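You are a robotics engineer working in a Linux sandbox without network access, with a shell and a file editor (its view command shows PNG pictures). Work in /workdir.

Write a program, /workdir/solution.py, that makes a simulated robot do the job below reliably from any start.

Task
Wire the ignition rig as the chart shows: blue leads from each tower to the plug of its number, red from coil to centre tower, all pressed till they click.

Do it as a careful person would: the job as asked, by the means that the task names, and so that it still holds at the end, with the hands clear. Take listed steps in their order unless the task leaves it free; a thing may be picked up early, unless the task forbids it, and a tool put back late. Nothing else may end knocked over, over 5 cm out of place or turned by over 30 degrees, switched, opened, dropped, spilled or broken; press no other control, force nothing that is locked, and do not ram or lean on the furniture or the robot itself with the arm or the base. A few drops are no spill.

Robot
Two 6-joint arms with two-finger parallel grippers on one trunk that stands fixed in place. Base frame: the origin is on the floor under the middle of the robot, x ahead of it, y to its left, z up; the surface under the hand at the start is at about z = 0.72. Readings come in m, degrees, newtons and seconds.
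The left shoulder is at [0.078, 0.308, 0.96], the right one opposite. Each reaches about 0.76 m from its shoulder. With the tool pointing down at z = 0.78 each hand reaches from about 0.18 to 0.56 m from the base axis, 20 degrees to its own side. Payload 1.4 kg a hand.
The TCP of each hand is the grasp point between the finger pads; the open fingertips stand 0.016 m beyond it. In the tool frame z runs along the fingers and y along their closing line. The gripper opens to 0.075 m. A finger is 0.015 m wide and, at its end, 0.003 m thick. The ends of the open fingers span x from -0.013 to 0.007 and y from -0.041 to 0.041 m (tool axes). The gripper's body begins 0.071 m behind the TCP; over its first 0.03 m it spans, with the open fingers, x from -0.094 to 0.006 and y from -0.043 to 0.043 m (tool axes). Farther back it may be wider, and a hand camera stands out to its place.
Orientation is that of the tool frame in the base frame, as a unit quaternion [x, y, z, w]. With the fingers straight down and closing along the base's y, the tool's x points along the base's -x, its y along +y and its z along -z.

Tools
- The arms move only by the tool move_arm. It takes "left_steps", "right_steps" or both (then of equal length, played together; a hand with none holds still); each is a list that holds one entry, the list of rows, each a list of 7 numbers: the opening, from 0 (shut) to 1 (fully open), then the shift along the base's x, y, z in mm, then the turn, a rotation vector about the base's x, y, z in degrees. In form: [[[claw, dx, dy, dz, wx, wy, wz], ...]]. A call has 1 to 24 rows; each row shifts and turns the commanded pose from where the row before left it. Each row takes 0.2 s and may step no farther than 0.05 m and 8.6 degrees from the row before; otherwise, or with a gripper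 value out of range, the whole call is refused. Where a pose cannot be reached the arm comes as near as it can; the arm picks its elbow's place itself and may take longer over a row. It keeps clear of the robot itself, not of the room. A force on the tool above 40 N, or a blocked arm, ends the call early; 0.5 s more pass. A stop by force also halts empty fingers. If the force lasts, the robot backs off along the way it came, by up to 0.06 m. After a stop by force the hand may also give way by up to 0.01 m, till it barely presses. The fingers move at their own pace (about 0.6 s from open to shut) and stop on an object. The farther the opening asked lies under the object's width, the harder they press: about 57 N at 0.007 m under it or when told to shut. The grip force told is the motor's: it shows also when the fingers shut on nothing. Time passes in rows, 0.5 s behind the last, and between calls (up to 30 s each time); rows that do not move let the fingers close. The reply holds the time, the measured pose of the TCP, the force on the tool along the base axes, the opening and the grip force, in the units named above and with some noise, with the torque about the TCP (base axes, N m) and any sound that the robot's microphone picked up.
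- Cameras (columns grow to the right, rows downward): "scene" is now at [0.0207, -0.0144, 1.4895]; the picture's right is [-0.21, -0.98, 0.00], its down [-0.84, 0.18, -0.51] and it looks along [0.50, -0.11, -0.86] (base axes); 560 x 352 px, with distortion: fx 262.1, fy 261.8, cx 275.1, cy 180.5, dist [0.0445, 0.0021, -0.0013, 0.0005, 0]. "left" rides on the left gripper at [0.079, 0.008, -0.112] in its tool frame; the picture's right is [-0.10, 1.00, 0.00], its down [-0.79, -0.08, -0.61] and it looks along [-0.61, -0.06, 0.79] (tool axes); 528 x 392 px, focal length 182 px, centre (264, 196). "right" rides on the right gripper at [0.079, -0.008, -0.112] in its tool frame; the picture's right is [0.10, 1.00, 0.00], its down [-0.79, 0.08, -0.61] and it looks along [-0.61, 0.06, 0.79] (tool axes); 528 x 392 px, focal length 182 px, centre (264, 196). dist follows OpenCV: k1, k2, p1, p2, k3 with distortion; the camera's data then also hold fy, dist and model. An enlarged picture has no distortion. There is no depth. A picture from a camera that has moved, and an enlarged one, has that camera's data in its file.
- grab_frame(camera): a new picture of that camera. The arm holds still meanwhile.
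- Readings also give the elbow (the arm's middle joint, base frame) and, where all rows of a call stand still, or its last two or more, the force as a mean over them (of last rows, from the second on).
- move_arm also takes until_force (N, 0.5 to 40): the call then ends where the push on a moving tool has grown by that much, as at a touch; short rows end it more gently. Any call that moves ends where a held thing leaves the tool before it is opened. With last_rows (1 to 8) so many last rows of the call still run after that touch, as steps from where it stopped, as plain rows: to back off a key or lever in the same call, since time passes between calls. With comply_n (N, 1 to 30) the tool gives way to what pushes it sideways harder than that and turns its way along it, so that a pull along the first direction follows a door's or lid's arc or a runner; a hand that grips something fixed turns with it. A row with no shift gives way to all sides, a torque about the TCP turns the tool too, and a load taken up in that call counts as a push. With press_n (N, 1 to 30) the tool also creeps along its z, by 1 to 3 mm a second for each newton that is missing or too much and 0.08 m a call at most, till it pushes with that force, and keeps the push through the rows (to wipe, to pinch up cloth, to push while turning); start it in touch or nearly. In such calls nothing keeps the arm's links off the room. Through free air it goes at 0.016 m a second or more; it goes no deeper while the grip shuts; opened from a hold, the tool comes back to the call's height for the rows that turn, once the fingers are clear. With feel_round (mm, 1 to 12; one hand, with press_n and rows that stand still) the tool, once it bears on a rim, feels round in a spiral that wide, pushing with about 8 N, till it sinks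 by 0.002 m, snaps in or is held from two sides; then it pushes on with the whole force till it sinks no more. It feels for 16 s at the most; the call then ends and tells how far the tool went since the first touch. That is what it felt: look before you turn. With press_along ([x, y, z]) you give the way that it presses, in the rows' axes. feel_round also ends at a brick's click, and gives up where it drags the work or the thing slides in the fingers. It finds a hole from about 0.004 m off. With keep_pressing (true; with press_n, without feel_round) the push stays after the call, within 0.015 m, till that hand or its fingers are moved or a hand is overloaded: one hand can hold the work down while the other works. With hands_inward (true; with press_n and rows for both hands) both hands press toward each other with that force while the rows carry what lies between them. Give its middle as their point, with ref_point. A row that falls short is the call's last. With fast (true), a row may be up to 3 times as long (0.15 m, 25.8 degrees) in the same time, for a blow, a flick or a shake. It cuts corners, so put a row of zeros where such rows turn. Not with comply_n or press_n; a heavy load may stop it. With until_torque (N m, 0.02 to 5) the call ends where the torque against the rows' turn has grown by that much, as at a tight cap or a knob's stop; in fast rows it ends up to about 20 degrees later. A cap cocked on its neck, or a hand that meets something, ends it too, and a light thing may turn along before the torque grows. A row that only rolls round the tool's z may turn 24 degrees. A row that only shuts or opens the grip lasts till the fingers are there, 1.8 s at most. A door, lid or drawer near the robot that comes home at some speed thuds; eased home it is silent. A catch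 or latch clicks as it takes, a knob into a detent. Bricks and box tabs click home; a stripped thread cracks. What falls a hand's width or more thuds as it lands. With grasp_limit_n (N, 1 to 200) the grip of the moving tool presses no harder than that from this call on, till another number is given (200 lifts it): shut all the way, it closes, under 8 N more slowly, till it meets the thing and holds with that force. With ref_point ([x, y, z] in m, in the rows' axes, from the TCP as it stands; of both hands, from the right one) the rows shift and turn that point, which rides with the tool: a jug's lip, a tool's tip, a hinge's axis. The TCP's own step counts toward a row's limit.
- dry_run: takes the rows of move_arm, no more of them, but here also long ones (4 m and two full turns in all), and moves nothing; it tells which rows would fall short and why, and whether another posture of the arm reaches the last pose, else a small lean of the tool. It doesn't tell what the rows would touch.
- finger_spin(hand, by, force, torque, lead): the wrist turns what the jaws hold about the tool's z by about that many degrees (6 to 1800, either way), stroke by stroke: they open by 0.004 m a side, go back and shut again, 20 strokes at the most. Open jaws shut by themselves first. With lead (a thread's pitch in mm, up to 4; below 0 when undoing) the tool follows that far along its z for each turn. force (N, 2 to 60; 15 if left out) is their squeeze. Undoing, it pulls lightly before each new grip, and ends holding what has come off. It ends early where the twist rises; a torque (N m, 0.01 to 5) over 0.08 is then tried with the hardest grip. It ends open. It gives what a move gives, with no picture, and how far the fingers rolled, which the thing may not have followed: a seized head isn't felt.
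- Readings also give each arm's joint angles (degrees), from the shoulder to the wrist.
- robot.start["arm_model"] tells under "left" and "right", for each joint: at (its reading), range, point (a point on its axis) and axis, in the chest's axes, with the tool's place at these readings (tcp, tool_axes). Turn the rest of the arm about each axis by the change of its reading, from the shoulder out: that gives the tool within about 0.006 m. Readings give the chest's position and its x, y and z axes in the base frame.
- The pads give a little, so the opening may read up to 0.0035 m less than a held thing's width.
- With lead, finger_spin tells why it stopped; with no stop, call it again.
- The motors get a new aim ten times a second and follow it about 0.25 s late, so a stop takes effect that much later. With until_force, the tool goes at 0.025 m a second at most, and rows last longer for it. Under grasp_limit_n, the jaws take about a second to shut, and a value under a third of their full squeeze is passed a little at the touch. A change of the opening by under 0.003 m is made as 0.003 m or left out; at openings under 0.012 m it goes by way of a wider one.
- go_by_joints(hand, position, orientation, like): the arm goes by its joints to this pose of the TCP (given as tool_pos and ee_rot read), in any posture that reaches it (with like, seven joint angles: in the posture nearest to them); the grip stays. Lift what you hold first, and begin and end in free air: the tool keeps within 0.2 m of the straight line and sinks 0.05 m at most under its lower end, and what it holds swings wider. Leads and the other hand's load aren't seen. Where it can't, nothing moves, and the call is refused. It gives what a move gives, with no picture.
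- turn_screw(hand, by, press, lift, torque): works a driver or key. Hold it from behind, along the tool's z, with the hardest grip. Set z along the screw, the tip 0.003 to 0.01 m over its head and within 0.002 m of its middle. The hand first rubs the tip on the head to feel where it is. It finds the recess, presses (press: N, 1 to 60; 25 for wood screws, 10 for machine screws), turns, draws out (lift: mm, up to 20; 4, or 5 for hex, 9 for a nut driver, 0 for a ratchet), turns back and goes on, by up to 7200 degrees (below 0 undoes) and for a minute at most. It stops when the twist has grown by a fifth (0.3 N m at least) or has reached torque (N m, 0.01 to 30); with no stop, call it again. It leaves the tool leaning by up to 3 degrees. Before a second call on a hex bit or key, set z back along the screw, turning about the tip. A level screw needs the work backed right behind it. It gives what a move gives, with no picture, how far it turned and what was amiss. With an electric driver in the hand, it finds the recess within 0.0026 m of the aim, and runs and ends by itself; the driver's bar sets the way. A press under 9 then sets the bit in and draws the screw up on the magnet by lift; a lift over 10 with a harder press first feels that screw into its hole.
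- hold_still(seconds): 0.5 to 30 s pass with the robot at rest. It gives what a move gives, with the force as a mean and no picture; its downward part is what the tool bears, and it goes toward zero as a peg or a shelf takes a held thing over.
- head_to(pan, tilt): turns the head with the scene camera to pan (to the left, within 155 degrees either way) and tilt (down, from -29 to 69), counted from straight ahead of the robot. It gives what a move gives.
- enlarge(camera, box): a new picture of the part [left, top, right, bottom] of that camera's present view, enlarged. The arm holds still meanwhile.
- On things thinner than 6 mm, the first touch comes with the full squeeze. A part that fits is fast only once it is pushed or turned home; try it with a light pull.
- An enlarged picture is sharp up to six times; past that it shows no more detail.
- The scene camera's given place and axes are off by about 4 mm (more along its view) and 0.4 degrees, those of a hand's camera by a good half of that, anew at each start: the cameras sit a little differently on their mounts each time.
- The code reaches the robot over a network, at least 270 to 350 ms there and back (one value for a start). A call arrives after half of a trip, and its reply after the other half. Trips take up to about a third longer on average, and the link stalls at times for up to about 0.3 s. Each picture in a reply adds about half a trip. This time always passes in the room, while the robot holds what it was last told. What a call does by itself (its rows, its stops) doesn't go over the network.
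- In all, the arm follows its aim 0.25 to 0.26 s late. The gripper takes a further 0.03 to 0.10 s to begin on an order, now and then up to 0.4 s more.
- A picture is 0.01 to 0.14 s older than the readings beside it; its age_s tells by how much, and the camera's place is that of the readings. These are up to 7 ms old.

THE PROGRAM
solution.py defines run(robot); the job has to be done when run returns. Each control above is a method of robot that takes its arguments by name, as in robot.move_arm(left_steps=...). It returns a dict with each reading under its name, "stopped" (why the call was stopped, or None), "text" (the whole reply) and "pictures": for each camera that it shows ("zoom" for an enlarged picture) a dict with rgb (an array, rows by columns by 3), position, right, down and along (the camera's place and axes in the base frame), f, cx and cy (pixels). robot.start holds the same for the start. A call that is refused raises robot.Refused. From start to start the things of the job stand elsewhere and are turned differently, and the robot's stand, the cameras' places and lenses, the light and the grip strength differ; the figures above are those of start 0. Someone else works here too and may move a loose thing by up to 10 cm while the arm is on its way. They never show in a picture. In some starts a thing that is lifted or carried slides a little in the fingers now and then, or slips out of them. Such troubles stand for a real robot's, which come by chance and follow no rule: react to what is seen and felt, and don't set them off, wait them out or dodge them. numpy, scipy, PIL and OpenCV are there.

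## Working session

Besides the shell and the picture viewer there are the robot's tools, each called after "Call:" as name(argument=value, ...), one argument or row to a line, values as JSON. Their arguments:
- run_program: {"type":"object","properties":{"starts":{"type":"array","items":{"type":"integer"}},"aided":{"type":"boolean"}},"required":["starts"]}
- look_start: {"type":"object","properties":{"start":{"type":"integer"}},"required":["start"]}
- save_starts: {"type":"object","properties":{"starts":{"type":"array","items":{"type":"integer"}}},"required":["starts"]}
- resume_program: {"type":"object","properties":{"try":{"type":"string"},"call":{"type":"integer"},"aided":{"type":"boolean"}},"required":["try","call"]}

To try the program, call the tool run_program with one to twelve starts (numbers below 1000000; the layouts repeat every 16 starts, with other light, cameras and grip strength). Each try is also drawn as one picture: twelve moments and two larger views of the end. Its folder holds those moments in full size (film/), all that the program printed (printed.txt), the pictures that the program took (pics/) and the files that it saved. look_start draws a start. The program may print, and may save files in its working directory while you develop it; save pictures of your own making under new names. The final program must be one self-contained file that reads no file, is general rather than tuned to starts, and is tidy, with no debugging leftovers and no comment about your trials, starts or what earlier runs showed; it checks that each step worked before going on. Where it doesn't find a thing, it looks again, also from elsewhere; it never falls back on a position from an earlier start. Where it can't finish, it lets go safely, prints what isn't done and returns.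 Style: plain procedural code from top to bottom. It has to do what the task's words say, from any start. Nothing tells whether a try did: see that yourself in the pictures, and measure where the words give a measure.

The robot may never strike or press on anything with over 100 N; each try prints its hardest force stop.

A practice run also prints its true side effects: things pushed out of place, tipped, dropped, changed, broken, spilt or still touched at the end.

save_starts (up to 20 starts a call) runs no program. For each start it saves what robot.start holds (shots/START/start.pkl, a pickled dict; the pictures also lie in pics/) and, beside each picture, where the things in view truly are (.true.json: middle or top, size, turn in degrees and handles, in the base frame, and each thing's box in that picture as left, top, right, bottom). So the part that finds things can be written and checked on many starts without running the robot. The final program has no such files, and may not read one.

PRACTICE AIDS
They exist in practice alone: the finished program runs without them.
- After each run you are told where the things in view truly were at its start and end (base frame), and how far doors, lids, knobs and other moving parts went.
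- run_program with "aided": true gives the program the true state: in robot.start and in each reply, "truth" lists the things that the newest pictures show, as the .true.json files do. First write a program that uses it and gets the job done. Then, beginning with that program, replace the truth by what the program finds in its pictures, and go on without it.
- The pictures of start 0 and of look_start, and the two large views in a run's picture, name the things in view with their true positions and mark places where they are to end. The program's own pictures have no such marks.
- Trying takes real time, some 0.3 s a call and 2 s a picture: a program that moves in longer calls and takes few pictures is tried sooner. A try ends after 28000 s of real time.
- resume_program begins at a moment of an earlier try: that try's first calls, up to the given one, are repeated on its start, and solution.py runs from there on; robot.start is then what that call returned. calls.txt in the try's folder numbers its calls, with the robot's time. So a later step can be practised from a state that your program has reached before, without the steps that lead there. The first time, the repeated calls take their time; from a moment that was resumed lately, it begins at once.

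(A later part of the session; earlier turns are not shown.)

```bash
cd /workdir; cat src/p4_see.py src/p7_plan.py
```

```text
# ---------------------------------------------------------------- seeing boots
# A boot's frame has its origin in the middle of the barrel, z along the pin and the tail toward -x.

PIN_TIP = np.array([0.0, 0.0, 0.028])
PIN_MIDDLE = np.array([0.0, 0.0, 0.02])
TAIL_END = np.array([-0.023, 0.0, -0.0045])
BOOT_TOP = np.array([0.0, 0.0, -0.012])
BARREL_BASE = 0.012
PITCH = 0.00025  # of the grid on which a socket's top is searched
BODY, BRASS, CABLE = range(3)


def rings(axis, through, profile):
    """Points on circles about a line along a coordinate axis; the profile lists station and radius."""
    a = np.linspace(0, 2 * np.pi, 24, endpoint=False)
    points = [np.roll(np.c_[0 * a + station, r * np.cos(a), r * np.sin(a)], axis, 1) for station, r in profile]
    return np.vstack(points) + through


# Each part: its colour, its surface, and how many points mark its outline.
BOOT_PARTS = (
    (BODY, rings(2, 0, [(-0.012, 0.007), (-0.009, 0.0085), (0.0105, 0.0085), (0.012, 0.008)]), 40),
    (BODY, rings(0, TAIL_END * UP, [(0.0, 0.0062), (-0.008, 0.006), (-0.023, 0.0044)]), 28),
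    (BRASS, rings(2, 0, [(0.012, 0.0028), (0.0265, 0.0028), (0.028, 0.0018)]), 36),
    (CABLE, rings(0, TAIL_END * UP, [(-0.023, 0.0029), (-0.029, 0.0029)]), 16))
OUTLINE_COLOUR = np.concatenate([[colour] * count for colour, _, count in BOOT_PARTS])


def spread_directions(count):
    k = np.arange(count) + 0.5
    z = 1 - 2 * k / count
    return heading(2.399963 * k) * np.sqrt(1 - z * z)[:, None] + z[:, None] * UP


def colours(view):
    """How blue, how red, how brassy and how dark each pixel is."""
    if not hasattr(view, "colours"):
        r, g, b = np.moveaxis(np.log(cv2.GaussianBlur(view.rgb.astype(np.float32), (0, 0), 0.7) + 6), -1, 0)
        view.colours = {
            "blue": np.clip((b - r - 0.3) / 0.5, 0, 1) * np.clip((b - g - 0.12) / 0.12, 0, 1),
            "red": np.clip((r - g - 0.25) / 0.55, 0, 1) * np.clip((b - g + 0.2 * (r - g) + 0.04) / 0.08, 0, 1),
            "brass": np.clip((g - b - 0.2) / 0.35, 0, 1) * np.clip((0.55 * (g - b) - (r - g) + 0.04) / 0.08, 0, 1),
            "dark": np.clip((5.2 - np.maximum(np.maximum(r, g), b)) / 0.7, 0, 3)}
    return view.colours


def boot_outline(sight):
    """Points on a boot's outline as seen along sight, their outward normals, and which of them show."""
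    across = frame(sight, np.roll(sight, 1) * [1, -2, 3] + 0.01, np.zeros(3))[:3, :2]
    canvas = np.full((160, 160), -1, np.int16)
    points, normals = [], []
    for k in sorted(range(4), key=lambda k: -[0, 0, sight[2], -sight[0]][k]):
        hull = cv2.convexHull((BOOT_PARTS[k][1] @ across * 2000 + 80).astype(np.float32))
        cv2.fillConvexPoly(canvas, (hull * 16).astype(np.int32), BOOT_PARTS[k][0], shift=4)
    for _, surface, count in BOOT_PARTS:
        loop = surface[cv2.convexHull((surface @ across * 2000).astype(np.float32), returnPoints=False)[:, 0]]
        loop = np.vstack([loop, loop[:1]])
        gone = np.r_[0, np.cumsum(norm(np.diff(loop @ across, axis=0)))]
        at = (np.arange(count) + 0.5) / count * gone[-1]
        points.append(np.stack([np.interp(at, gone, c) for c in loop.T], -1))
        normals.append(unit(np.cross(np.diff(loop, axis=0)[np.searchsorted(gone, at) - 1], sight)))
    points, normals = np.vstack(points), np.vstack(normals)
    within, beyond = (canvas[tuple(np.rint((points + d * normals) @ across * 2000 + 80).astype(int).T[::-1])]
                      for d in (-0.0008, 0.0008))
    cut_end = (points[:, 0] < -0.0285)
    return points, normals, (within == OUTLINE_COLOUR) & (beyond != OUTLINE_COLOUR) & ~cut_end


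SIGHTS = spread_directions(400)
OUTLINES = [np.array(part) for part in zip(*map(boot_outline, SIGHTS))]


def outline_match(view, colour, poses, outline, reach):
    """For each pose and outline point, how clearly the picture changes colour there (at most 1)."""
    maps = colours(view)
    layers = np.dstack([maps["dark" if colour == "blue" else "red"], maps["brass"], maps[colour]])
    points, normals, shown = outline
    local = (inverse(view.T) @ poses).astype(np.float32)
    values = []
    for d in (-min(reach, 0.002), reach):
        p = (points + d * normals).astype(np.float32) @ np.swapaxes(local[:, :3, :3], 1, 2) + local[:, None, :3, 3]
        pixels = view.centre.astype(np.float32) + view.f * p[..., :2] / np.maximum(p[..., 2:], 0.01)
        values.append(sample(layers, pixels, np.nan)[:, np.arange(len(OUTLINE_COLOUR)), OUTLINE_COLOUR])
    return np.nan_to_num(np.clip(np.minimum(values[0] - values[1], 2 * values[0] - 0.4), -0.3, 1)) * shown


def likely_boots(views, colour, poses, count):
    """The few poses, all unlike each other, that fit the pictures best."""
    score = 0
    for view in views:
        nearest = (dot((unit(poses[:, :3, 3] - view.T[:3, 3]))[:, None], np.swapaxes(poses[:, :3, :3], 1, 2)) @ SIGHTS.T).argmax(1)
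        score = score + outline_match(view, colour, poses, [part[nearest] for part in OUTLINES], 0.003).sum(1)
    found = []
    for _ in range(count):
        found.append(poses[score.argmax()])
        score[norm(carry(poses, TAIL_END) - carry(found[-1], TAIL_END)) < 0.018] = -np.inf
    return found


def fit_boot(views, colour, start, spread, trust=None, pivot=np.zeros(3)):
    """Refine a boot's pose; the first view counts as exact and the others may be off a little.

    Spread is how far to search along and about the boot's own axes through the pivot, and trust how far it may stray.
    Gives the pose and, for each view, the share of the outline that was found and how far off the view is.
    """
    slack = np.repeat([0.0015 if view.camera == views[0].camera else 0.003 for view in views[1:]], 3)
    trust = np.r_[np.full(6, 9.0) if trust is None else trust, slack]
    mean, covariance = np.zeros(len(trust)), np.diag(np.r_[spread, slack] ** 2)
    for reach in np.geomspace(0.003, 0.0006, 14):
        tries = S.random.multivariate_normal(mean, covariance, 260, method="cholesky")
        tries[0] = mean
        poses = start @ pose(rotation(tries[:, 3:6]), tries[:, :3] + pivot) @ pose(np.eye(3), -pivot)
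        score, shares = -0.7 * dot(tries / trust, tries / trust), []
        for k, view in enumerate(views):
            outline = boot_outline(unit(poses[0, :3, 3] - view.T[:3, 3]) @ poses[0, :3, :3])
            moved = shifted(poses, tries[:, 3 + 3 * k:6 + 3 * k] * (k > 0))
            match = outline_match(view, colour, moved, outline, max(reach, 1.3 * depth(view, start[:3, 3]) / view.f)).sum(1)
            score = score + match
            shares.append(match[0] / outline[2].sum())
        best = tries[np.argsort(-score)[:26]]
        covariance = 0.35 * covariance + 0.65 * (best - mean).T @ (best - mean) / len(best)
        mean = best.mean(0)
    return start @ shifted(nudge(mean[:6]), pivot) @ pose(np.eye(3), -pivot), np.array(shares), np.r_[0, 0, 0, mean[6:]].reshape(-1, 3)


def brass_rays(view):
    """Lines of sight to the brassy spots of a picture that have the size of a pin."""
    _, _, stats, centres = cv2.connectedComponentsWithStats((colours(view)["brass"] > 0.4).astype(np.uint8))
    area = stats[1:, cv2.CC_STAT_AREA] / view.scale ** 2
    order = np.argsort(-area)
    return rays(view, centres[1:][order[(area[order] > 5e-6) & (area[order] < 3e-4)][:80]])


def colour_near(views, places, kind, reach):
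    """The share of the pictures that show a colour near each place; a place outside a picture counts half."""
    total = 0.0
    for view in views:
        apart = cv2.distanceTransform((colours(view)[kind] < 0.5).astype(np.uint8), cv2.DIST_L2, 3)
        got = sample(apart, project(view, places), np.nan) * depth(view, places) / view.f
        total = total + np.nan_to_num(np.exp(-(got / reach) ** 4), nan=0.5)
    return total / len(views)


def find_pins(views, colour, region):
    """Places in a region where the pictures agree on a brassy spot near a lead, the likeliest first."""
    eyes, sights = [view.T[:3, 3] for view in views], [brass_rays(view) for view in views]
    places = [np.zeros((0, 3))]
    for i, j in combinations(range(len(views)), 2):
        a, b, span = sights[i][:, None], sights[j], eyes[j] - eyes[i]
        c = dot(a, b)
        on_a = eyes[i] + a * ((dot(a, span) - c * dot(b, span)) / (1.000001 - c * c))[..., None]
        on_b = eyes[j] + b * dot(on_a - eyes[j], b)[..., None]
        places.append(((on_a + on_b) / 2)[(np.abs(c) < 0.96) & (norm(on_a - on_b) < 0.009)])
    places = np.vstack(places)
    places, pins = places[region(places)], []
    score = (colour_near(views, places, "brass", 0.009) + colour_near(views, places, colour, 0.055)
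             + colour_near(views, places, "dark" if colour == "blue" else "red", 0.018))
    while len(places) and score.max() > 1.8:
        group = norm(places - places[score.argmax()]) < 0.012
        pins.append(places[group].mean(0))
        places, score = places[~group], score[~group]
    return pins


def ring_templates(scale):
    """What the edges of a socket's hole, sleeve and top look like from above: by direction, and in all."""
    x, y = np.meshgrid(*[np.arange(-44, 45) * PITCH / scale] * 2)
    r, angle = np.hypot(x, y), np.arctan2(y, x)
    band = sum(weight * np.exp(-((r - radius) / 0.0004) ** 2) / radius for radius, weight in ((0.0039, 1.0), (0.0047, 0.6), (0.00905, 0.8)))
    return [(band * part / band.sum()).astype(np.float32) for part in (np.cos(2 * angle), np.sin(2 * angle), 1.0)]


RING_SCALES = np.linspace(0.944, 1.056, 9)
RINGS = [ring_templates(scale) for scale in RING_SCALES]


def peak(score, within):
    """Weights that average over the places whose score is near the best."""
    weight = np.maximum(score - score.max() + within, 0)
    return weight / weight.sum()


def find_hole(view, guess, reach, boots=()):
    """Where a socket's hole is, with the range taken from its size, and how clearly it shows (at most 0.8) past the boots."""
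    steps = np.arange(-95, 96) * PITCH
    grid = guess + np.stack(np.broadcast_arrays(steps, steps[:, None], 0.0), -1)
    free = 1 - cv2.erode((view.rgb.min(2) > 248).astype(np.uint8), np.ones((7, 7), np.uint8))
    for B in boots:
        for _, surface, _ in BOOT_PARTS:
            cv2.fillConvexPoly(free, cv2.convexHull(project(view, carry(B, surface)).astype(np.int32)), 0)
    pixels = project(view, grid)
    shown = cv2.erode(sample(free.astype(np.float32), pixels), np.ones((5, 5)))
    flat = cv2.GaussianBlur(sample(np.log(view.rgb.astype(np.float32) + 25), pixels), (0, 0), 0.8)
    gx, gy = (cv2.Sobel(flat, -1, *order, scale=0.125) for order in ((1, 0), (0, 1)))
    weight = shown / (dot(gx, gx) + dot(gy, gy) + 0.001)
    images = weight * (dot(gx, gx) - dot(gy, gy)), 2 * weight * dot(gx, gy), shown
    cosine, sine, seen = np.swapaxes([[cv2.filter2D(image, -1, part) for image, part in zip(images, ring)] for ring in RINGS], 0, 1)
    score = (cosine + sine) / (seen + 0.25) * (norm(grid - guess) < reach)
    weight, eye = peak(score, 0.04), view.T[:3, 3]
    return eye + (np.tensordot(weight.sum(0), grid, 2) - eye) / (weight.sum((1, 2)) @ RING_SCALES), score.max()


def centre_pin(view, colour, B):
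    """The shift across the line of sight that lays a boot's pin on its picture, and the share of its outline that is found."""
    sight = unit(carry(B, PIN_TIP) - view.T[:3, 3])
    steps = np.arange(-12, 13) * 0.0002
    shifts = np.stack(np.meshgrid(steps, steps), -1).reshape(-1, 2) @ frame(sight, B[:3, 0], sight)[:3, :2].T
    outline = boot_outline(sight @ B[:3, :3])
    weight = np.where(OUTLINE_COLOUR == BRASS, 1.0, 0.03) * outline[2]
    score = sum(outline_match(view, colour, shifted(B, shifts), outline, reach) for reach in (0.0004, 0.0009)) @ weight / (2 * weight.sum())
    return peak(score - 6000 * dot(shifts, shifts), 0.05) @ shifts, score.max()


def boot_views(hand, B, margin):
    """Close pictures of a boot from a hand's camera and from each other camera that sees it."""
    others = [camera for camera in ("scene", OTHER[hand]) if in_sight(camera, carry(B, PIN_TIP / 2))]
    return [look(camera, carry(B, np.array([PIN_TIP, TAIL_END, -PIN_TIP / 2])), margin) for camera in [hand] + others]


# ---------------------------------------------------------------- planning how the boots go in
# A grip is the tool's pose in the frame of the boot whose tail it holds.

GRIP_POINT = np.array([-0.0165, 0.0, -0.0045])
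RELEASE_OPENING = 0.02
STIFFNESS = np.array([300.0, 300.0, 300.0, 11.0, 10.0, 9.0])  # of the joints, N m per radian
HEADINGS = np.radians(np.arange(-180, 180, 10))
LEANS, TILTS = (a.ravel() for a in np.meshgrid(np.radians(np.r_[-160:-60:20, -60:61:10, 80:181:20]), np.radians([-15, 0, 10, 20, 30])))
REGRIP_COST = 6.0
GRIPS = (pose(turn(0, LEANS) @ turn(1, -TILTS), GRIP_POINT - np.outer(0.003 * np.abs(TILTS) + 0.0017 * np.abs(np.sin(LEANS)), [1, 0, 0]))
         @ pose(np.eye(3), [0.001, 0.0, -0.006]))


def seated(name, angle):
    """Pose of a boot that is home in a socket, with its tail heading that way."""
    return frame(-UP, -heading(np.asarray(angle, float)), socket_place(name) + BARREL_BASE * UP)


def yielding(hand, q, point):
    """How far the joints must be aimed beyond q for each newton that a point of the tool is to push along x, y and z."""
    T = forward(hand, q[..., None, :] + 1e-4 * np.eye(7, 6))
    places = dot(T[..., :3, :3], point[..., None, None, :]) + T[..., :3, 3]
    return (places[..., :6, :] - places[..., 6:, :]) / 1e-4 / STIFFNESS[:, None]


def pressing_costs(hand, T, point, width):
    """How awkward it is for a hand to press down with a point of its tool at the poses T."""
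    q, point = joints_for(hand, T), np.broadcast_to(point, T.shape[:-2] + (3,))
    room = np.minimum(joint_room(hand, q), joint_room(hand, joints_for(hand, shifted(T, 0.04 * UP))))
    room = np.minimum(np.minimum(room, joint_room(hand, q - 25 * yielding(hand, q, point)[..., 2]) + 0.05), np.nan_to_num(q[..., 2]) - 0.38)
    good, cost = room > 0.06, np.full(room.shape, 99.0)
    if good.any():
        gaps = room_gaps(hand, q[good], width)
        body, fingers = gaps[:, 2 * len(FINGER_BALLS):].min(1), gaps[:, :2 * len(FINGER_BALLS)].min(1)
        strut = unit(point[good] + TCP_FROM_WRIST + [0, 0, 0.04])
        cost[good] = (12 * np.maximum(0.3 - room[good], 0) ** 2 + 2.5 * (1 + dot(T[good][:, 2, :3], strut))
                      + 100 * np.maximum(0.025 - body, 0) + 250 * np.maximum(0.004 - fingers, 0)
                      + 99 * ((body < 0.006) | (fingers < -0.002))
                      + 25 * np.maximum(0.008 - strand_gap(hand, q[good], width), 0))
    return cost


def seating_costs(hand, name, grips):
    """For each grip and heading of the tail, how awkward it is for the hand to put a boot into a socket."""
    boots = seated(name, HEADINGS)
    tail_gap = bench_distance(carry(boots, TAIL_END - np.outer([0, 0.012, 0.025], [1, 0, 0]))).min(1)
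    slant = np.arccos(unit(PIN_TIP - (grips @ mount(hand))[:, :3, 3])[:, 2:])  # seen from straight above, the boot hides its pin
    return (pressing_costs(hand, boots @ grips[:, None], carry(inverse(grips), PIN_TIP)[:, None], RELEASE_OPENING)
            + 100 * np.maximum(0.014 - tail_gap, 0) + 99 * (tail_gap < 0.006)
            + 80 * np.maximum(0.6 - slant, 0) ** 2 + 15 * np.maximum(slant - 0.95, 0) ** 2)


def loop_shapes(names):
    """For each pair of tail headings, the curve that a lead's cable would roughly take, seen from above."""
    ways = heading(HEADINGS)[:, :2]
    a, b = (socket_place(name)[:2] - TAIL_END[0] * ways for name in names)
    t = np.linspace(0, 1, 25)[:, None]
    chord = (1 - t) ** 2 * (1 + 2 * t) * a[:, None, None] + t ** 2 * (3 - 2 * t) * b[:, None]
    bulge = t * (1 - t) ** 2 * ways[:, None, None] + t ** 2 * (1 - t) * ways[:, None]
    size = np.full(chord.shape[:2] + (1, 1), 0.3)
    for _ in range(8):
        length = norm(np.diff(chord + size * bulge, axis=2)).sum(2)
        size = np.clip(size + 1.5 * (0.87 * CABLE_LENGTH - length)[..., None, None], 0.05, 1.2)
    return chord + size * bulge


def loop_costs(names):
    """For each pair of tail headings, how sharply the cable bends and how near it comes to free sockets."""
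    curves = loop_shapes(names)
    steps = np.diff(curves, axis=2)
    bends = np.arccos(np.clip(dot(unit(steps[:, :, 1:]), unit(steps[:, :, :-1])), -1, 1))
    cost = 0.004 * np.minimum(bends ** 2 / np.maximum(norm(steps[:, :, 1:]), 0.008), 150).sum(2)
    for name in SOCKETS:
        if name not in S.plugged:
            part = {names[0]: slice(8, None), names[1]: slice(-8)}.get(name, slice(None))
            nearest = norm(curves[:, :, part] - socket_place(name)[:2]).min(2)
            cost = cost + (0.8 if name in ("coil", "centre tower") else 2.0) * np.exp(-(nearest / 0.028) ** 2)
    return cost


def make_plan(names, colour):
    """Costs of all the ways to put in one lead, for both ways to share its sockets out between the hands."""
    plan = SimpleNamespace(names=names, colour=colour, shares=[dict(zip(SIDE, pair)) for pair in (names, names[::-1])])
    leftward = socket_place(names[1])[1] - socket_place(names[0])[1]
    loop = loop_costs(names)
    plan.loop = np.array([loop + 10 * max(leftward, 0), loop.T + 10 * max(-leftward, 0)])
    plan.seating = {hand: np.array([seating_costs(hand, share[hand], GRIPS) for share in plan.shares]) for hand in SIDE}
    plan.failed = {name: np.zeros(len(HEADINGS)) for name in names}
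    return plan


def off_heading(angle):
    """How far each of the headings is from an angle."""
    return np.abs((HEADINGS - angle + np.pi) % (2 * np.pi) - np.pi)


def tail_heading(B):
    return np.arctan2(-B[1, 0], -B[0, 0])


def hand_costs(plan, hand):
    """For each share and heading of the tail, the cost of a hand's part: with the grip that it has, and with a new one."""
    costs = np.full((2, 2, len(HEADINGS)), 99.0)
    for k, share in enumerate(plan.shares):
        name = share[hand]
        if name in S.plugged:
            costs[0, k] *= (off_heading(tail_heading(S.plugged[name])) > 0.09) | (hand in S.held)
            continue
        if hand in S.held:
            costs[0, k] = plan.failed[name] + seating_costs(hand, name, inverse(S.held[hand])[None])[0]
        again = REGRIP_COST * (hand in S.held) * (3 if any(name in S.plugged for name in plan.names) else 1)
        costs[1, k] = 0.5 * plan.failed[name] + plan.seating[hand][k].min(0) + again
    return costs


def heading_costs(plan):
    """Cost for each share and each pair of tail headings (left, right)."""
    return plan.loop + hand_costs(plan, "left").min(0)[:, :, None] + hand_costs(plan, "right").min(0)[:, None]


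def best_seating(plan):
    """The cheapest way to go on: its cost, and for each hand the socket, the tail's heading and whether it must grip anew."""
    cost = heading_costs(plan)
    k, *ways = index = np.unravel_index(cost.argmin(), cost.shape)
    return SimpleNamespace(cost=cost.min(), index=index, sockets=plan.shares[k], angles=dict(zip(SIDE, HEADINGS[ways])),
                           anew=[hand for hand, way in zip(SIDE, ways) if hand in S.held and hand_costs(plan, hand)[:, k, way].argmin()])


def grip_costs(plan, hand):
    """For each of the grips that a free hand may take, how much more than the best one it costs to go on with."""
    others = heading_costs(plan).min(2 if hand == "left" else 1) - plan.seating[hand].min(1)
    cost = (plan.seating[hand] + others[:, None]).min((0, 2)).reshape(len(set(TILTS)), -1)
    cost = np.minimum(cost - cost.min(), REGRIP_COST)
    cost = (0.5 * cost + 0.5 * ndimage.uniform_filter(cost, 3, mode="nearest")).ravel() + 2 * (TILTS - 0.2) ** 2
    return cost - cost.min()
```

```bash
cd /workdir; cat src/p8_air.py src/dev_tail.py
```

```text
# ---------------------------------------------------------------- taking the boots of a hanging lead

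TAKE_OPENING = 0.04
STAND_OFF = 0.07
HANG = CABLE_LENGTH + 0.02


def hang_line(holder, q):
    """Top and bottom of the space in which a lead may hang from a hand."""
    top = forward(holder, q)[..., :3, 3]
    return top, top - HANG * UP


def hanging(holder):
    """The gaps that a lead hanging from a hand needs on a way."""
    def gaps(q):
        top, bottom = hang_line(holder, q[holder])
        return (np.minimum(bench_distance(bottom), trunk_distance(bottom)) - 0.04,
                sight_gap(top, bottom, *arm_balls(OTHER[holder], q[OTHER[holder]], FULL_OPENING)) - 0.09)
    return gaps


def off_table(points):
    """How much nearer to the table's edges or the chart the points are than a falling lead should be."""
    x, y, _ = np.moveaxis(to_rig(points), -1, 0)
    return np.maximum(np.abs(x - 0.04) - 0.07, 0) + np.maximum(np.abs(y - 0.05) - 0.23, 0)


def hoist(hand):
    """Draw a pinched lead up, as straight as the arm allows, until it hangs free."""
    now, place = joints(hand), tool(hand)[:3, 3]
    q = now + S.random.normal(0, 0.4, (300, 6)) * [0, 0, 0, 1, 0.5, 0.5]
    tops = np.r_[place[:2], 1.08] + S.random.normal(0, 0.03, (300, 3)) * [1, 1, 0]
    q = reach_for(hand, q - [0, 0.4, 0.1, 0, 0, 0], tops)
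    tops = forward(hand, q)[:, :3, 3]
    cost = (8 * norm(tops - np.r_[place[:2], 1.08]) + 4 * off_table(tops) + 0.3 * norm(q - now)
            + 20 * np.maximum(0.15 - np.minimum(joint_room(hand, q), q[:, 2] - 0.35), 0)
            + 50 * np.maximum(0.04 - room_gaps(hand, q, 0.0).min(-1), 0))
    return travel({hand: q[cost.argmin()]}, 0.07, lambda q: ())


def holding_cost(hand, T, q):
    """How poor a place and posture are for holding a lead up."""
    return 10 * off_table(T[:, :3, 3]) + 15 * np.maximum(0.2 - np.minimum(joint_room(hand, q), np.nan_to_num(q[:, 2]) - 0.35), 0)


def holding_poses(hand, count):
    """Random poses in which a hand holds a lead up between the arms and leaves room for the other hand."""
    s = SIDE[hand]
    yaw, pitch = s * S.random.uniform(-1.7, 0.2, count), S.random.uniform(0.0, 1.0, count)
    R = turn(2, yaw) @ turn(1, np.pi / 2 + pitch) @ turn(2, S.random.uniform(-2.0, 2.0, count))
    T = pose(R, [0.43, 0.03 * s, 1.25 if hand in S.held else 1.21] + S.random.normal(size=(count, 3)) * [0.05, 0.06, 0.03])
    q = joints_for(hand, T)
    cost = holding_cost(hand, T, q) + 12 * np.maximum((1.27 if hand in S.held else 1.2) - T[:, 2, 3], 0)
    if hand in S.held:  # a cable that leaves the tail upward may fall across the gripper
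        cost = cost + 4 * np.maximum(-(T @ S.held[hand])[:, 2, 0] - 0.2, 0) + 2 * np.maximum(0.25 - pitch, 0)
    else:
        cost = cost + 3 * np.maximum(np.abs(R[:, 2, 0]) - 0.15, 0) + 0.5 * np.abs(yaw + 1.1 * s) + np.abs(pitch - 0.35)
    return T[cost < 3], q[cost < 3], cost[cost < 3]


def present(hand, lower_side=None):
    """Hold a lead up, with the given direction of the tool pointing down as far as it can, or else in any new way."""
    T, q, cost = holding_poses(hand, 6000)
    if lower_side is None:
        cost = cost + 1.5 * np.cos(norm(rotvec(T[:, :3, :3] @ tool(hand)[:3, :3].T))) + 0.5 * S.random.normal(size=6) @ q.T
    else:
        cost = cost + 2 * T[:, 2, :3] @ lower_side + 0.5 * np.abs(q[:, 4] - np.pi / 2)
    return len(q) and travel({hand: q[cost.argmin()]}, 0.12, hanging(hand))


def views_of_lead(holder, middle):
    """Pictures of a hanging lead from the free hand's camera, at places far apart, and from the scene camera."""
    hand = OTHER[holder]
    S.claw[hand] = FULL_OPENING
    ends = middle + 0.13 * np.vstack([np.eye(3), -np.eye(3)])
    options = viewing_poses(hand, middle, 0.34, 0.44, (-0.3, 0.5), 14000)
    options = options[sight_gap(middle + 0.05 * UP, middle - 0.15 * UP, *arm_balls(hand, options, FULL_OPENING)) > 0.15]
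    eyes = (forward(hand, options) @ mount(hand))[:, :3, 3]
    hidden = sight_gap(eyes, middle, *arm_balls(holder, joints(holder), 0.01)) < 0.03
    sides = unit(eyes - middle)
    visited, views = [unit(camera_now("scene")[:3, 3] - middle)], []
    for _ in range(6):
        if len(views) == 3 or not len(options):
            break
        novelty = np.min([norm(sides - side) for side in visited], 0).clip(max=0.8)
        k = (novelty - 0.1 * norm(options - joints(hand)) - 0.4 * hidden).argmax()
        visited.append(sides[k])
        if travel({hand: options[k]}, extra=hanging(holder)):
            views.append(look(hand, ends, 0.04))
    return views[::-1] + [look("scene", ends, 0.04)]


def scan_lead(holder, colour):
    """Look at the hanging lead. Gives its free boots, points all over it, and whether other leads hang on it."""
    top = tool(holder)[:3, 3]
    held = tool(holder) @ S.held[holder] if holder in S.held else None
    views = views_of_lead(holder, top - 0.07 * UP if held is None else carry(held, [-0.06, 0, 0]) - 0.13 * UP)
    keep('air', views, holder, colour)
    if len(views) < 3:
        return [], top[None], False

    def around(points):
        return (norm(points[..., :2] - top[:2]) < 0.22) & (points[..., 2] < top[2] + 0.12) & (points[..., 2] > 0.9)

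    def free(points):
        return around(points) & (True if held is None else norm(points - carry(held, PIN_MIDDLE)) > 0.025)

    boots = find_boots(views, colour, free)
    lines = [boot.line for boot in boots] + trace_cables(views, colour, around)
    other_colour = "red" if colour == "blue" else "blue"
    tangled = len(boots) > (2 if held is None else 1) or any(len(boot.line) > 16 for boot in find_boots(views, other_colour, free))
    if held is not None:
        tangled |= any(norm(boot.line - carry(held, TAIL_END)).min() > CABLE_LENGTH - STEP * len(boot.line) + 0.05 for boot in boots)
    say('scan', [(round(b.share, 2), 6 * len(b.line) - 6) for b in boots], 'tangled' * int(tangled))
    pins = [carry(boot.pose, np.outer([-0.3, 0.3, 1], PIN_TIP)) for boot in boots]
    return [boot.pose for boot in boots], np.vstack([top] + lines + pins), tangled


def lead_gap(hand, q, points):
    """Gap between an arm with its fingers ready and points of a lead, for each of several cases."""
    centres, radii = arm_balls(hand, q, TAKE_OPENING)
    square = dot(centres, centres)[:, :, None] + dot(points, points)[:, None] - 2 * centres @ np.swapaxes(points, 1, 2)
    return (np.sqrt(np.maximum(square, 0)) - radii[:, None]).min((1, 2))


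def hanging_twist(B):
    """The heading at which a cable would end up that leaves a boot's tail and bends straight down."""
    tail = -B[..., :3, 0]
    axis = np.cross(tail, -UP)
    pin = (rotation(unit(axis) * np.arccos(-tail[..., 2:].clip(-1, 1))) @ B[..., :3, 2:3])[..., 0]
    return np.arctan2(pin[..., 1], pin[..., 0])


def holder_moves(holder):
    """Ways to move the holding hand: joint angles, how the lead would move, the cost, and whether that is a guess."""
    T, count = tool(holder), 2500
    yaws = S.random.uniform(-2.2, 2.2, count)
    places = [0.43, 0.0, 1.27 if holder in S.held else 1.22] + S.random.normal(size=(count, 3)) * [0.06, 0.09, 0.045]
    level = pose(turn(2, yaws) @ T[:3, :3], places)
    q = joints_for(holder, level)
    cost = holding_cost(holder, level, q) + 0.1 * np.abs(yaws)
    usable = np.flatnonzero(cost < 3)[:450]
    tilted, tilted_q, tilted_cost = (part[:250] for part in holding_poses(holder, count))
    moves = tilted @ inverse(T)
    if holder in S.held:
        twist = hanging_twist(tilted @ S.held[holder]) - hanging_twist(T @ S.held[holder])
        root = carry(S.held[holder], [-0.07, 0, 0])
        moves = pose(turn(2, twist), carry(tilted, root)) @ pose(np.eye(3), -carry(T, root))
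    return (np.vstack([q[usable], tilted_q]), np.vstack([level[usable] @ inverse(T), moves]),
            np.r_[cost[usable], 0.5 * tilted_cost + 1.6 + 1.5 * (1 - moves[:, 2, 2])],
            np.arange(len(usable) + len(moves)) >= len(usable))


def snag_costs(takes, points):
    """For each pose of the tool, how much of a lead lies where the fingers pass as they come in and shut."""
    x, y, z = np.moveaxis(carry(inverse(takes), points), -1, 0)
    within = np.minimum(0.021 - z, np.minimum(0.011 - x, x + 0.012 + 0.65 * (0.016 - z)))
    aside = 7 * np.clip((np.abs(y) - 0.005) / 0.008, 0, 1)
    threaded = 12 * np.clip(-(z + 0.004) / 0.008, 0, 1) * np.clip((x + 0.022) / 0.02, 0, 1)
    return (np.clip(within / 0.006, 0, 1) * np.maximum(aside, threaded) * (np.abs(y) < TAKE_OPENING / 2 + 0.015)).max(1)


def choose_take(holder, boots, points, grip_cost):
    """The cheapest way for the free hand to get one of the boots, with a move of the holding hand."""
    hand = OTHER[holder]
    q, moves, move_cost, guessed = holder_moves(holder)
    best = SimpleNamespace(cost=np.inf)
    for B in boots:
        first = grip_cost + snag_costs(B @ GRIPS, points)
        grips = np.argsort(first)[:70]
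        takes = moves[:, None] @ B @ GRIPS[grips]
        near, far = joints_for(hand, takes), joints_for(hand, backed(takes, STAND_OFF))
        room = np.minimum(np.minimum(joint_room(hand, near), joint_room(hand, far) + 0.08), np.nan_to_num(near[..., 2]) - 0.4)
        behind = -carry(inverse(B @ GRIPS[grips]), points.mean(0))[:, 2]
        cost = (move_cost[:, None] + first[grips]
                + 30 * np.maximum(0.3 - room, 0) ** 2 + 99 * (room < 0.1)
                + 25 * np.maximum((0.97 if holder in S.held else 1.11) - takes[..., 2, 3], 0) + 10 * off_table(takes[..., :3, 3])
                + 20 * np.maximum(behind - 0.02, 0) * (holder not in S.held))
        order = np.argsort(cost + S.random.uniform(0, 1.5, cost.shape), None)[:700]
        m, g = np.unravel_index(order[cost.ravel()[order] < 50], cost.shape)
        if not len(m):
            continue
        cost, others = cost[m, g], carry(moves[m], points[norm(points - carry(B, GRIP_POINT)) > 0.035])
        for postures in (near[m, g], far[m, g]):
            gap = np.minimum(arms_gap(hand, postures, TAKE_OPENING, q[m], 0.01), room_gaps(hand, postures, TAKE_OPENING).min(1))
            cost = cost + 60 * np.maximum(0.04 - gap, 0) + 99 * (gap < 0.018) + 100 * np.maximum(0.018 - lead_gap(hand, postures, others), 0)
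        k = cost.argmin()
        if cost[k] < best.cost:
            best = SimpleNamespace(cost=cost[k], boot=B, index=grips[g[k]], guessed=guessed[m[k]],
                                   goals={holder: q[m[k]], hand: far[m[k], g[k]]})
    return best


def refit_boot(views, colour, start, spread, trust):
    """Fit a boot from a start and, if little of its outline is found, from starts rolled about its pin and its tail."""
    found, shares, _ = fit_boot(views, colour, start, spread, trust)
    if shares[0] < 0.7:
        for twist in ([0, 0, 0.6], [0, 0, -0.6], [0.35, 0, 0], [-0.35, 0, 0]):
            other, other_shares, _ = fit_boot(views, colour, found @ pose(rotation(twist), np.zeros(3)), spread, trust)
            if other_shares.sum() > shares.sum() + 0.08:
                found, shares = other, other_shares
    return found, shares


def follow_boot(hand, colour, B, doubt):
    """Look at a hanging boot that should be near the pose B until it is found at rest. Gives its pose or None."""
    still = False
    for _ in range(5):
        views = boot_views(hand, B, 0.012 + 2 * doubt)
        spread = np.r_[[doubt] * 3, [0.06 + 10 * doubt] * 3]
        tries = S.random.normal(size=(4000, 6)) * spread
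        start = likely_boots(views, colour, B @ pose(rotation(tries[:, 3:]), tries[:, :3]), 1)[0] if doubt > 0.004 else B
        found, shares = refit_boot(views, colour, start, np.minimum(spread, [0.003] * 3 + [0.15] * 3), 1.5 * spread)
        keep('hand', views, found); d = inverse(B) @ found
        say('   follow', shares.round(2), (d[:3, 3] * 1000).round(1), np.degrees(rotvec(d[:3, :3])).round())
        if shares.max() > 0.4 and shares[0] > 0.2:
            moved = norm(carry(found, GRIP_POINT) - carry(B, GRIP_POINT))
            if moved < 0.002 or (still and moved < 0.004):
                return found
            B, doubt, still = found, np.clip(moved / 2, 0.003, 0.008), True
        else:
            doubt = min(1.5 * doubt, 0.015)
    return None


def holds_boot(hand):
    return 0.0072 < opening(hand) < 0.0135


def measure_grip(hand, colour, doubt):
    """Find anew how the boot sits in the fingers. Gives whether the pictures showed it there."""
    views = boot_views(hand, tool(hand) @ S.held[hand], 0.012)
    spread = np.array([doubt, doubt, doubt, 0.2, 0.12, 0.08])
    found, shares, _ = fit_boot(views, colour, tool(hand) @ S.held[hand], spread, spread, GRIP_POINT)
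    keep('hand', views, found); d = inverse(tool(hand) @ S.held[hand]) @ found
    say('   grip', hand, shares.round(2), ((carry(d, GRIP_POINT) - GRIP_POINT) * 1000).round(1), np.degrees(rotvec(d[:3, :3])).round())
    if shares[0] > 0.35:
        S.held[hand] = inverse(tool(hand)) @ found
    return shares[0] > 0.35


def let_go(hand, width, distance=0.05):
    """Open the fingers and draw them back."""
    S.held.pop(hand, None)
    set_grip(hand, width)
    T = tool(hand)
    for way in (backed(T, distance), shifted(backed(T, distance / 2), distance / 2 * UP), backed(T, distance / 2)):
        if joint_room(hand, joints_for(hand, way)) > 0:
            return not glide({hand: way}, 0.08)
    return False


def close_in(hand, colour, B, grip, doubt):
    """Bring the fingers round a hanging boot's tail, looking again on the way, and shut them."""
    for distance in (0.03, 0.0):
        B = follow_boot(hand, colour, B, doubt)
        if B is None or glide({hand: backed(B @ grip, distance)}, 0.06):
            return False
        settle(hand, backed(B @ grip, distance), tolerance=0.002 if distance else 0.001)
        doubt = 0.003
    set_grip(hand, 0.0)
    S.held[hand] = inverse(tool(hand)) @ B
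    say('closed', opening(hand))
    return holds_boot(hand) and measure_grip(hand, colour, 0.002)


def take_boot(holder, plan):
    """Get the free hand a boot of the lead that hangs from the holder. Gives what went wrong, or None."""
    hand = OTHER[holder]
    grip_cost, missed = grip_costs(plan, hand), 0.0
    for attempt in range(8):
        if not (holds_boot(holder) if holder in S.held else holds_cable(holder)):
            return "lost"
        boots, points, tangled = scan_lead(holder, plan.colour)
        if tangled:
            return "tangled"
        take = choose_take(holder, boots, points, grip_cost + missed)
        say('take cost %.1f' % take.cost, *([take.guessed, np.degrees([LEANS[take.index], TILTS[take.index]]).round()] if take.cost < 99 else []))
        if take.cost > 7.5 + attempt:
            present(holder)
            continue
        if take.guessed:
            travel({holder: take.goals[holder]}, 0.12, hanging(holder))
            continue
        B, carried = inverse(tool(holder)) @ take.boot, carry(inverse(tool(holder)), points)
        S.claw[hand] = TAKE_OPENING
        if not travel(take.goals, 0.12, lambda q: [lead_gap(hand, q[hand], carry(forward(holder, q[holder]), carried)) - 0.04]):
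            continue
        wait(1.5)
        if close_in(hand, plan.colour, tool(holder) @ B, GRIPS[take.index], 0.008):
            say('plan cost %.1f' % heading_costs(plan).min())
            if holder not in S.held:
                rest_of_lead = carry(inverse(tool(hand)) @ tool(holder), carried.mean(0))
                let_go(holder, TAKE_OPENING, STAND_OFF)
                present(hand, unit(unit(rest_of_lead) - S.held[hand][:3, 0]))
            return None
        missed = missed + 1.2 * np.exp(-((LEANS - LEANS[take.index]) / 0.35) ** 2)
        let_go(hand, TAKE_OPENING, STAND_OFF)
    return "no grip"


def lay_down(hand):
    """Lay the hanging lead out on the table beside the rig, and let go of it."""
    rest(OTHER[hand])
    count, y = 4000, 0.245 if hand == "left" else -0.23
    way = S.random.choice([-1, 1])
    spots = [0.05 + 0.07 * way, y, TABLE_Z + 0.045] + S.random.normal(size=(count, 3)) * [0.03, 0.01, 0]
    T = frame(S.random.normal(0, 0.45, (count, 3)) - UP, S.random.normal(size=(count, 3)), carry(rig_pose(), spots))
    high = shifted(T, rig_pose()[:3, :3] @ [-0.13 * way, 0, 0.27])
    q, above = joints_for(hand, T), joints_for(hand, high)
    room = np.minimum(np.minimum(joint_room(hand, q), joint_room(hand, above)), np.nan_to_num(q[:, 2]) - 0.35)
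    q, above = q[room > 0.05][:500], above[room > 0.05][:500]
    if len(q):
        gap = np.minimum(room_gaps(hand, q, TAKE_OPENING).min(1), strand_gap(hand, q, TAKE_OPENING))
        k = (0.3 * norm(above - joints(hand)) + 100 * np.maximum(0.025 - gap, 0)).argmin()
        travel({hand: above[k]}, 0.1, lambda q: ())
        travel({hand: q[k]}, 0.07, lambda q: ())
    let_go(hand, TAKE_OPENING, STAND_OFF)
    rest(hand)

# ================= development only
import pickle, os, time, sys, glob
np.set_printoptions(precision=4, suppress=True, linewidth=200)
_call = call
LIMIT = 1e9
class Enough(Exception): pass
DEV = SimpleNamespace(n=0, log=[], t0=time.process_time())
def call(name, **arguments):
    if S.last['time_s'] > LIMIT: say('TIME'); raise Enough()
    r = _call(name, **arguments); DEV.n += 1
    if r.get('stopped'): say('STOP', r['stopped'].split('hand)')[-1][:70])
    known = ('left', 'right', 'time_s', 'chest', 'head', 'stopped', 'text', 'pictures', 'truth')
    extra = {a: b for a, b in r.items() if not a.startswith(known + ('stops so',)) and 'times' not in a and a != 'taken'}
    if extra: say(str(extra)[:200])
    if r.get('stopped') and 'blocked' in r['stopped']: keep('blocked')
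    return r
def say(*a):
    import re
    t = re.sub(r'np\.\w+\(([^)]*)\)', r'\1', ' '.join(str(x) for x in a)).replace("'", '')
    print('[%d %.0fs cpu%.0f]' % (DEV.n, S.last['time_s'], time.process_time() - DEV.t0), t, flush=True, file=open('log.txt', 'a'))
def checkpoint(tag='', **more):
    d = {k: v for k, v in vars(S).items() if k != 'robot'}; d['last'] = {a: b for a, b in S.last.items() if a != 'pictures'}
    pickle.dump((d, more), open('ck_%04d%s.pkl' % (DEV.n, tag), 'wb')); say('checkpoint', tag)
def restore(robot, path):
    d, more = pickle.load(open(glob.glob('/workdir/runs/' + path + '*.pkl')[0], 'rb')); vars(S).update(d); S.robot = robot
    DEV.n = int(path.split('ck_')[1][:4])
    return more
def savelog(): pickle.dump(DEV.log, open('log.pkl', 'wb'))
def auto(robot):
    for f in sorted(glob.glob('/workdir/runs/*/ck_*.pkl'), reverse=True):
        d, more = pickle.load(open(f, 'rb'))
        if abs(d['last']['time_s'] - robot.start['time_s']) < 3 and all(np.allclose(d['last'][h + '_tool_pos'], robot.start[h + '_tool_pos'], atol=6e-4) for h in SIDE):
            S.pops = 0; vars(S).update(d); S.robot = robot; take_readings(robot.start); DEV.n = int(f.split('ck_')[1][:4]); print('restored', f)
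            return more
    raise RuntimeError('no checkpoint')
def keep(tag, *things):
    def strip(x):
        if isinstance(x, (list, tuple)): return type(x)(strip(y) for y in x)
        if isinstance(x, SimpleNamespace): return SimpleNamespace(**{k: v for k, v in vars(x).items() if k != 'colours'})
        return x
    st = {k: v for k, v in vars(S).items() if k not in ('robot', 'scene', 'hand_view')}; st['last'] = {a: b for a, b in S.last.items() if a != 'pictures'}
    pickle.dump((strip(things), st), open('keep_%04d_%s.pkl' % (DEV.n, tag), 'wb'))
def F(h): return np.array(S.last.get(h + '_mean force', S.last[h + '_force']))
_run = run
def run(robot):
    try:
        if robot.start['time_s'] > 1:
            more = auto(robot)
            if ONE: wire(more['names'], colour_at(more['names'][0]))
            else: wire_all()
            rest(*SIDE)
        else: _run(robot)
    except Enough: pass
    print('plugged', len(S.plugged), 'time', int(S.last['time_s']), 'calls', DEV.n)
ONE = False
```

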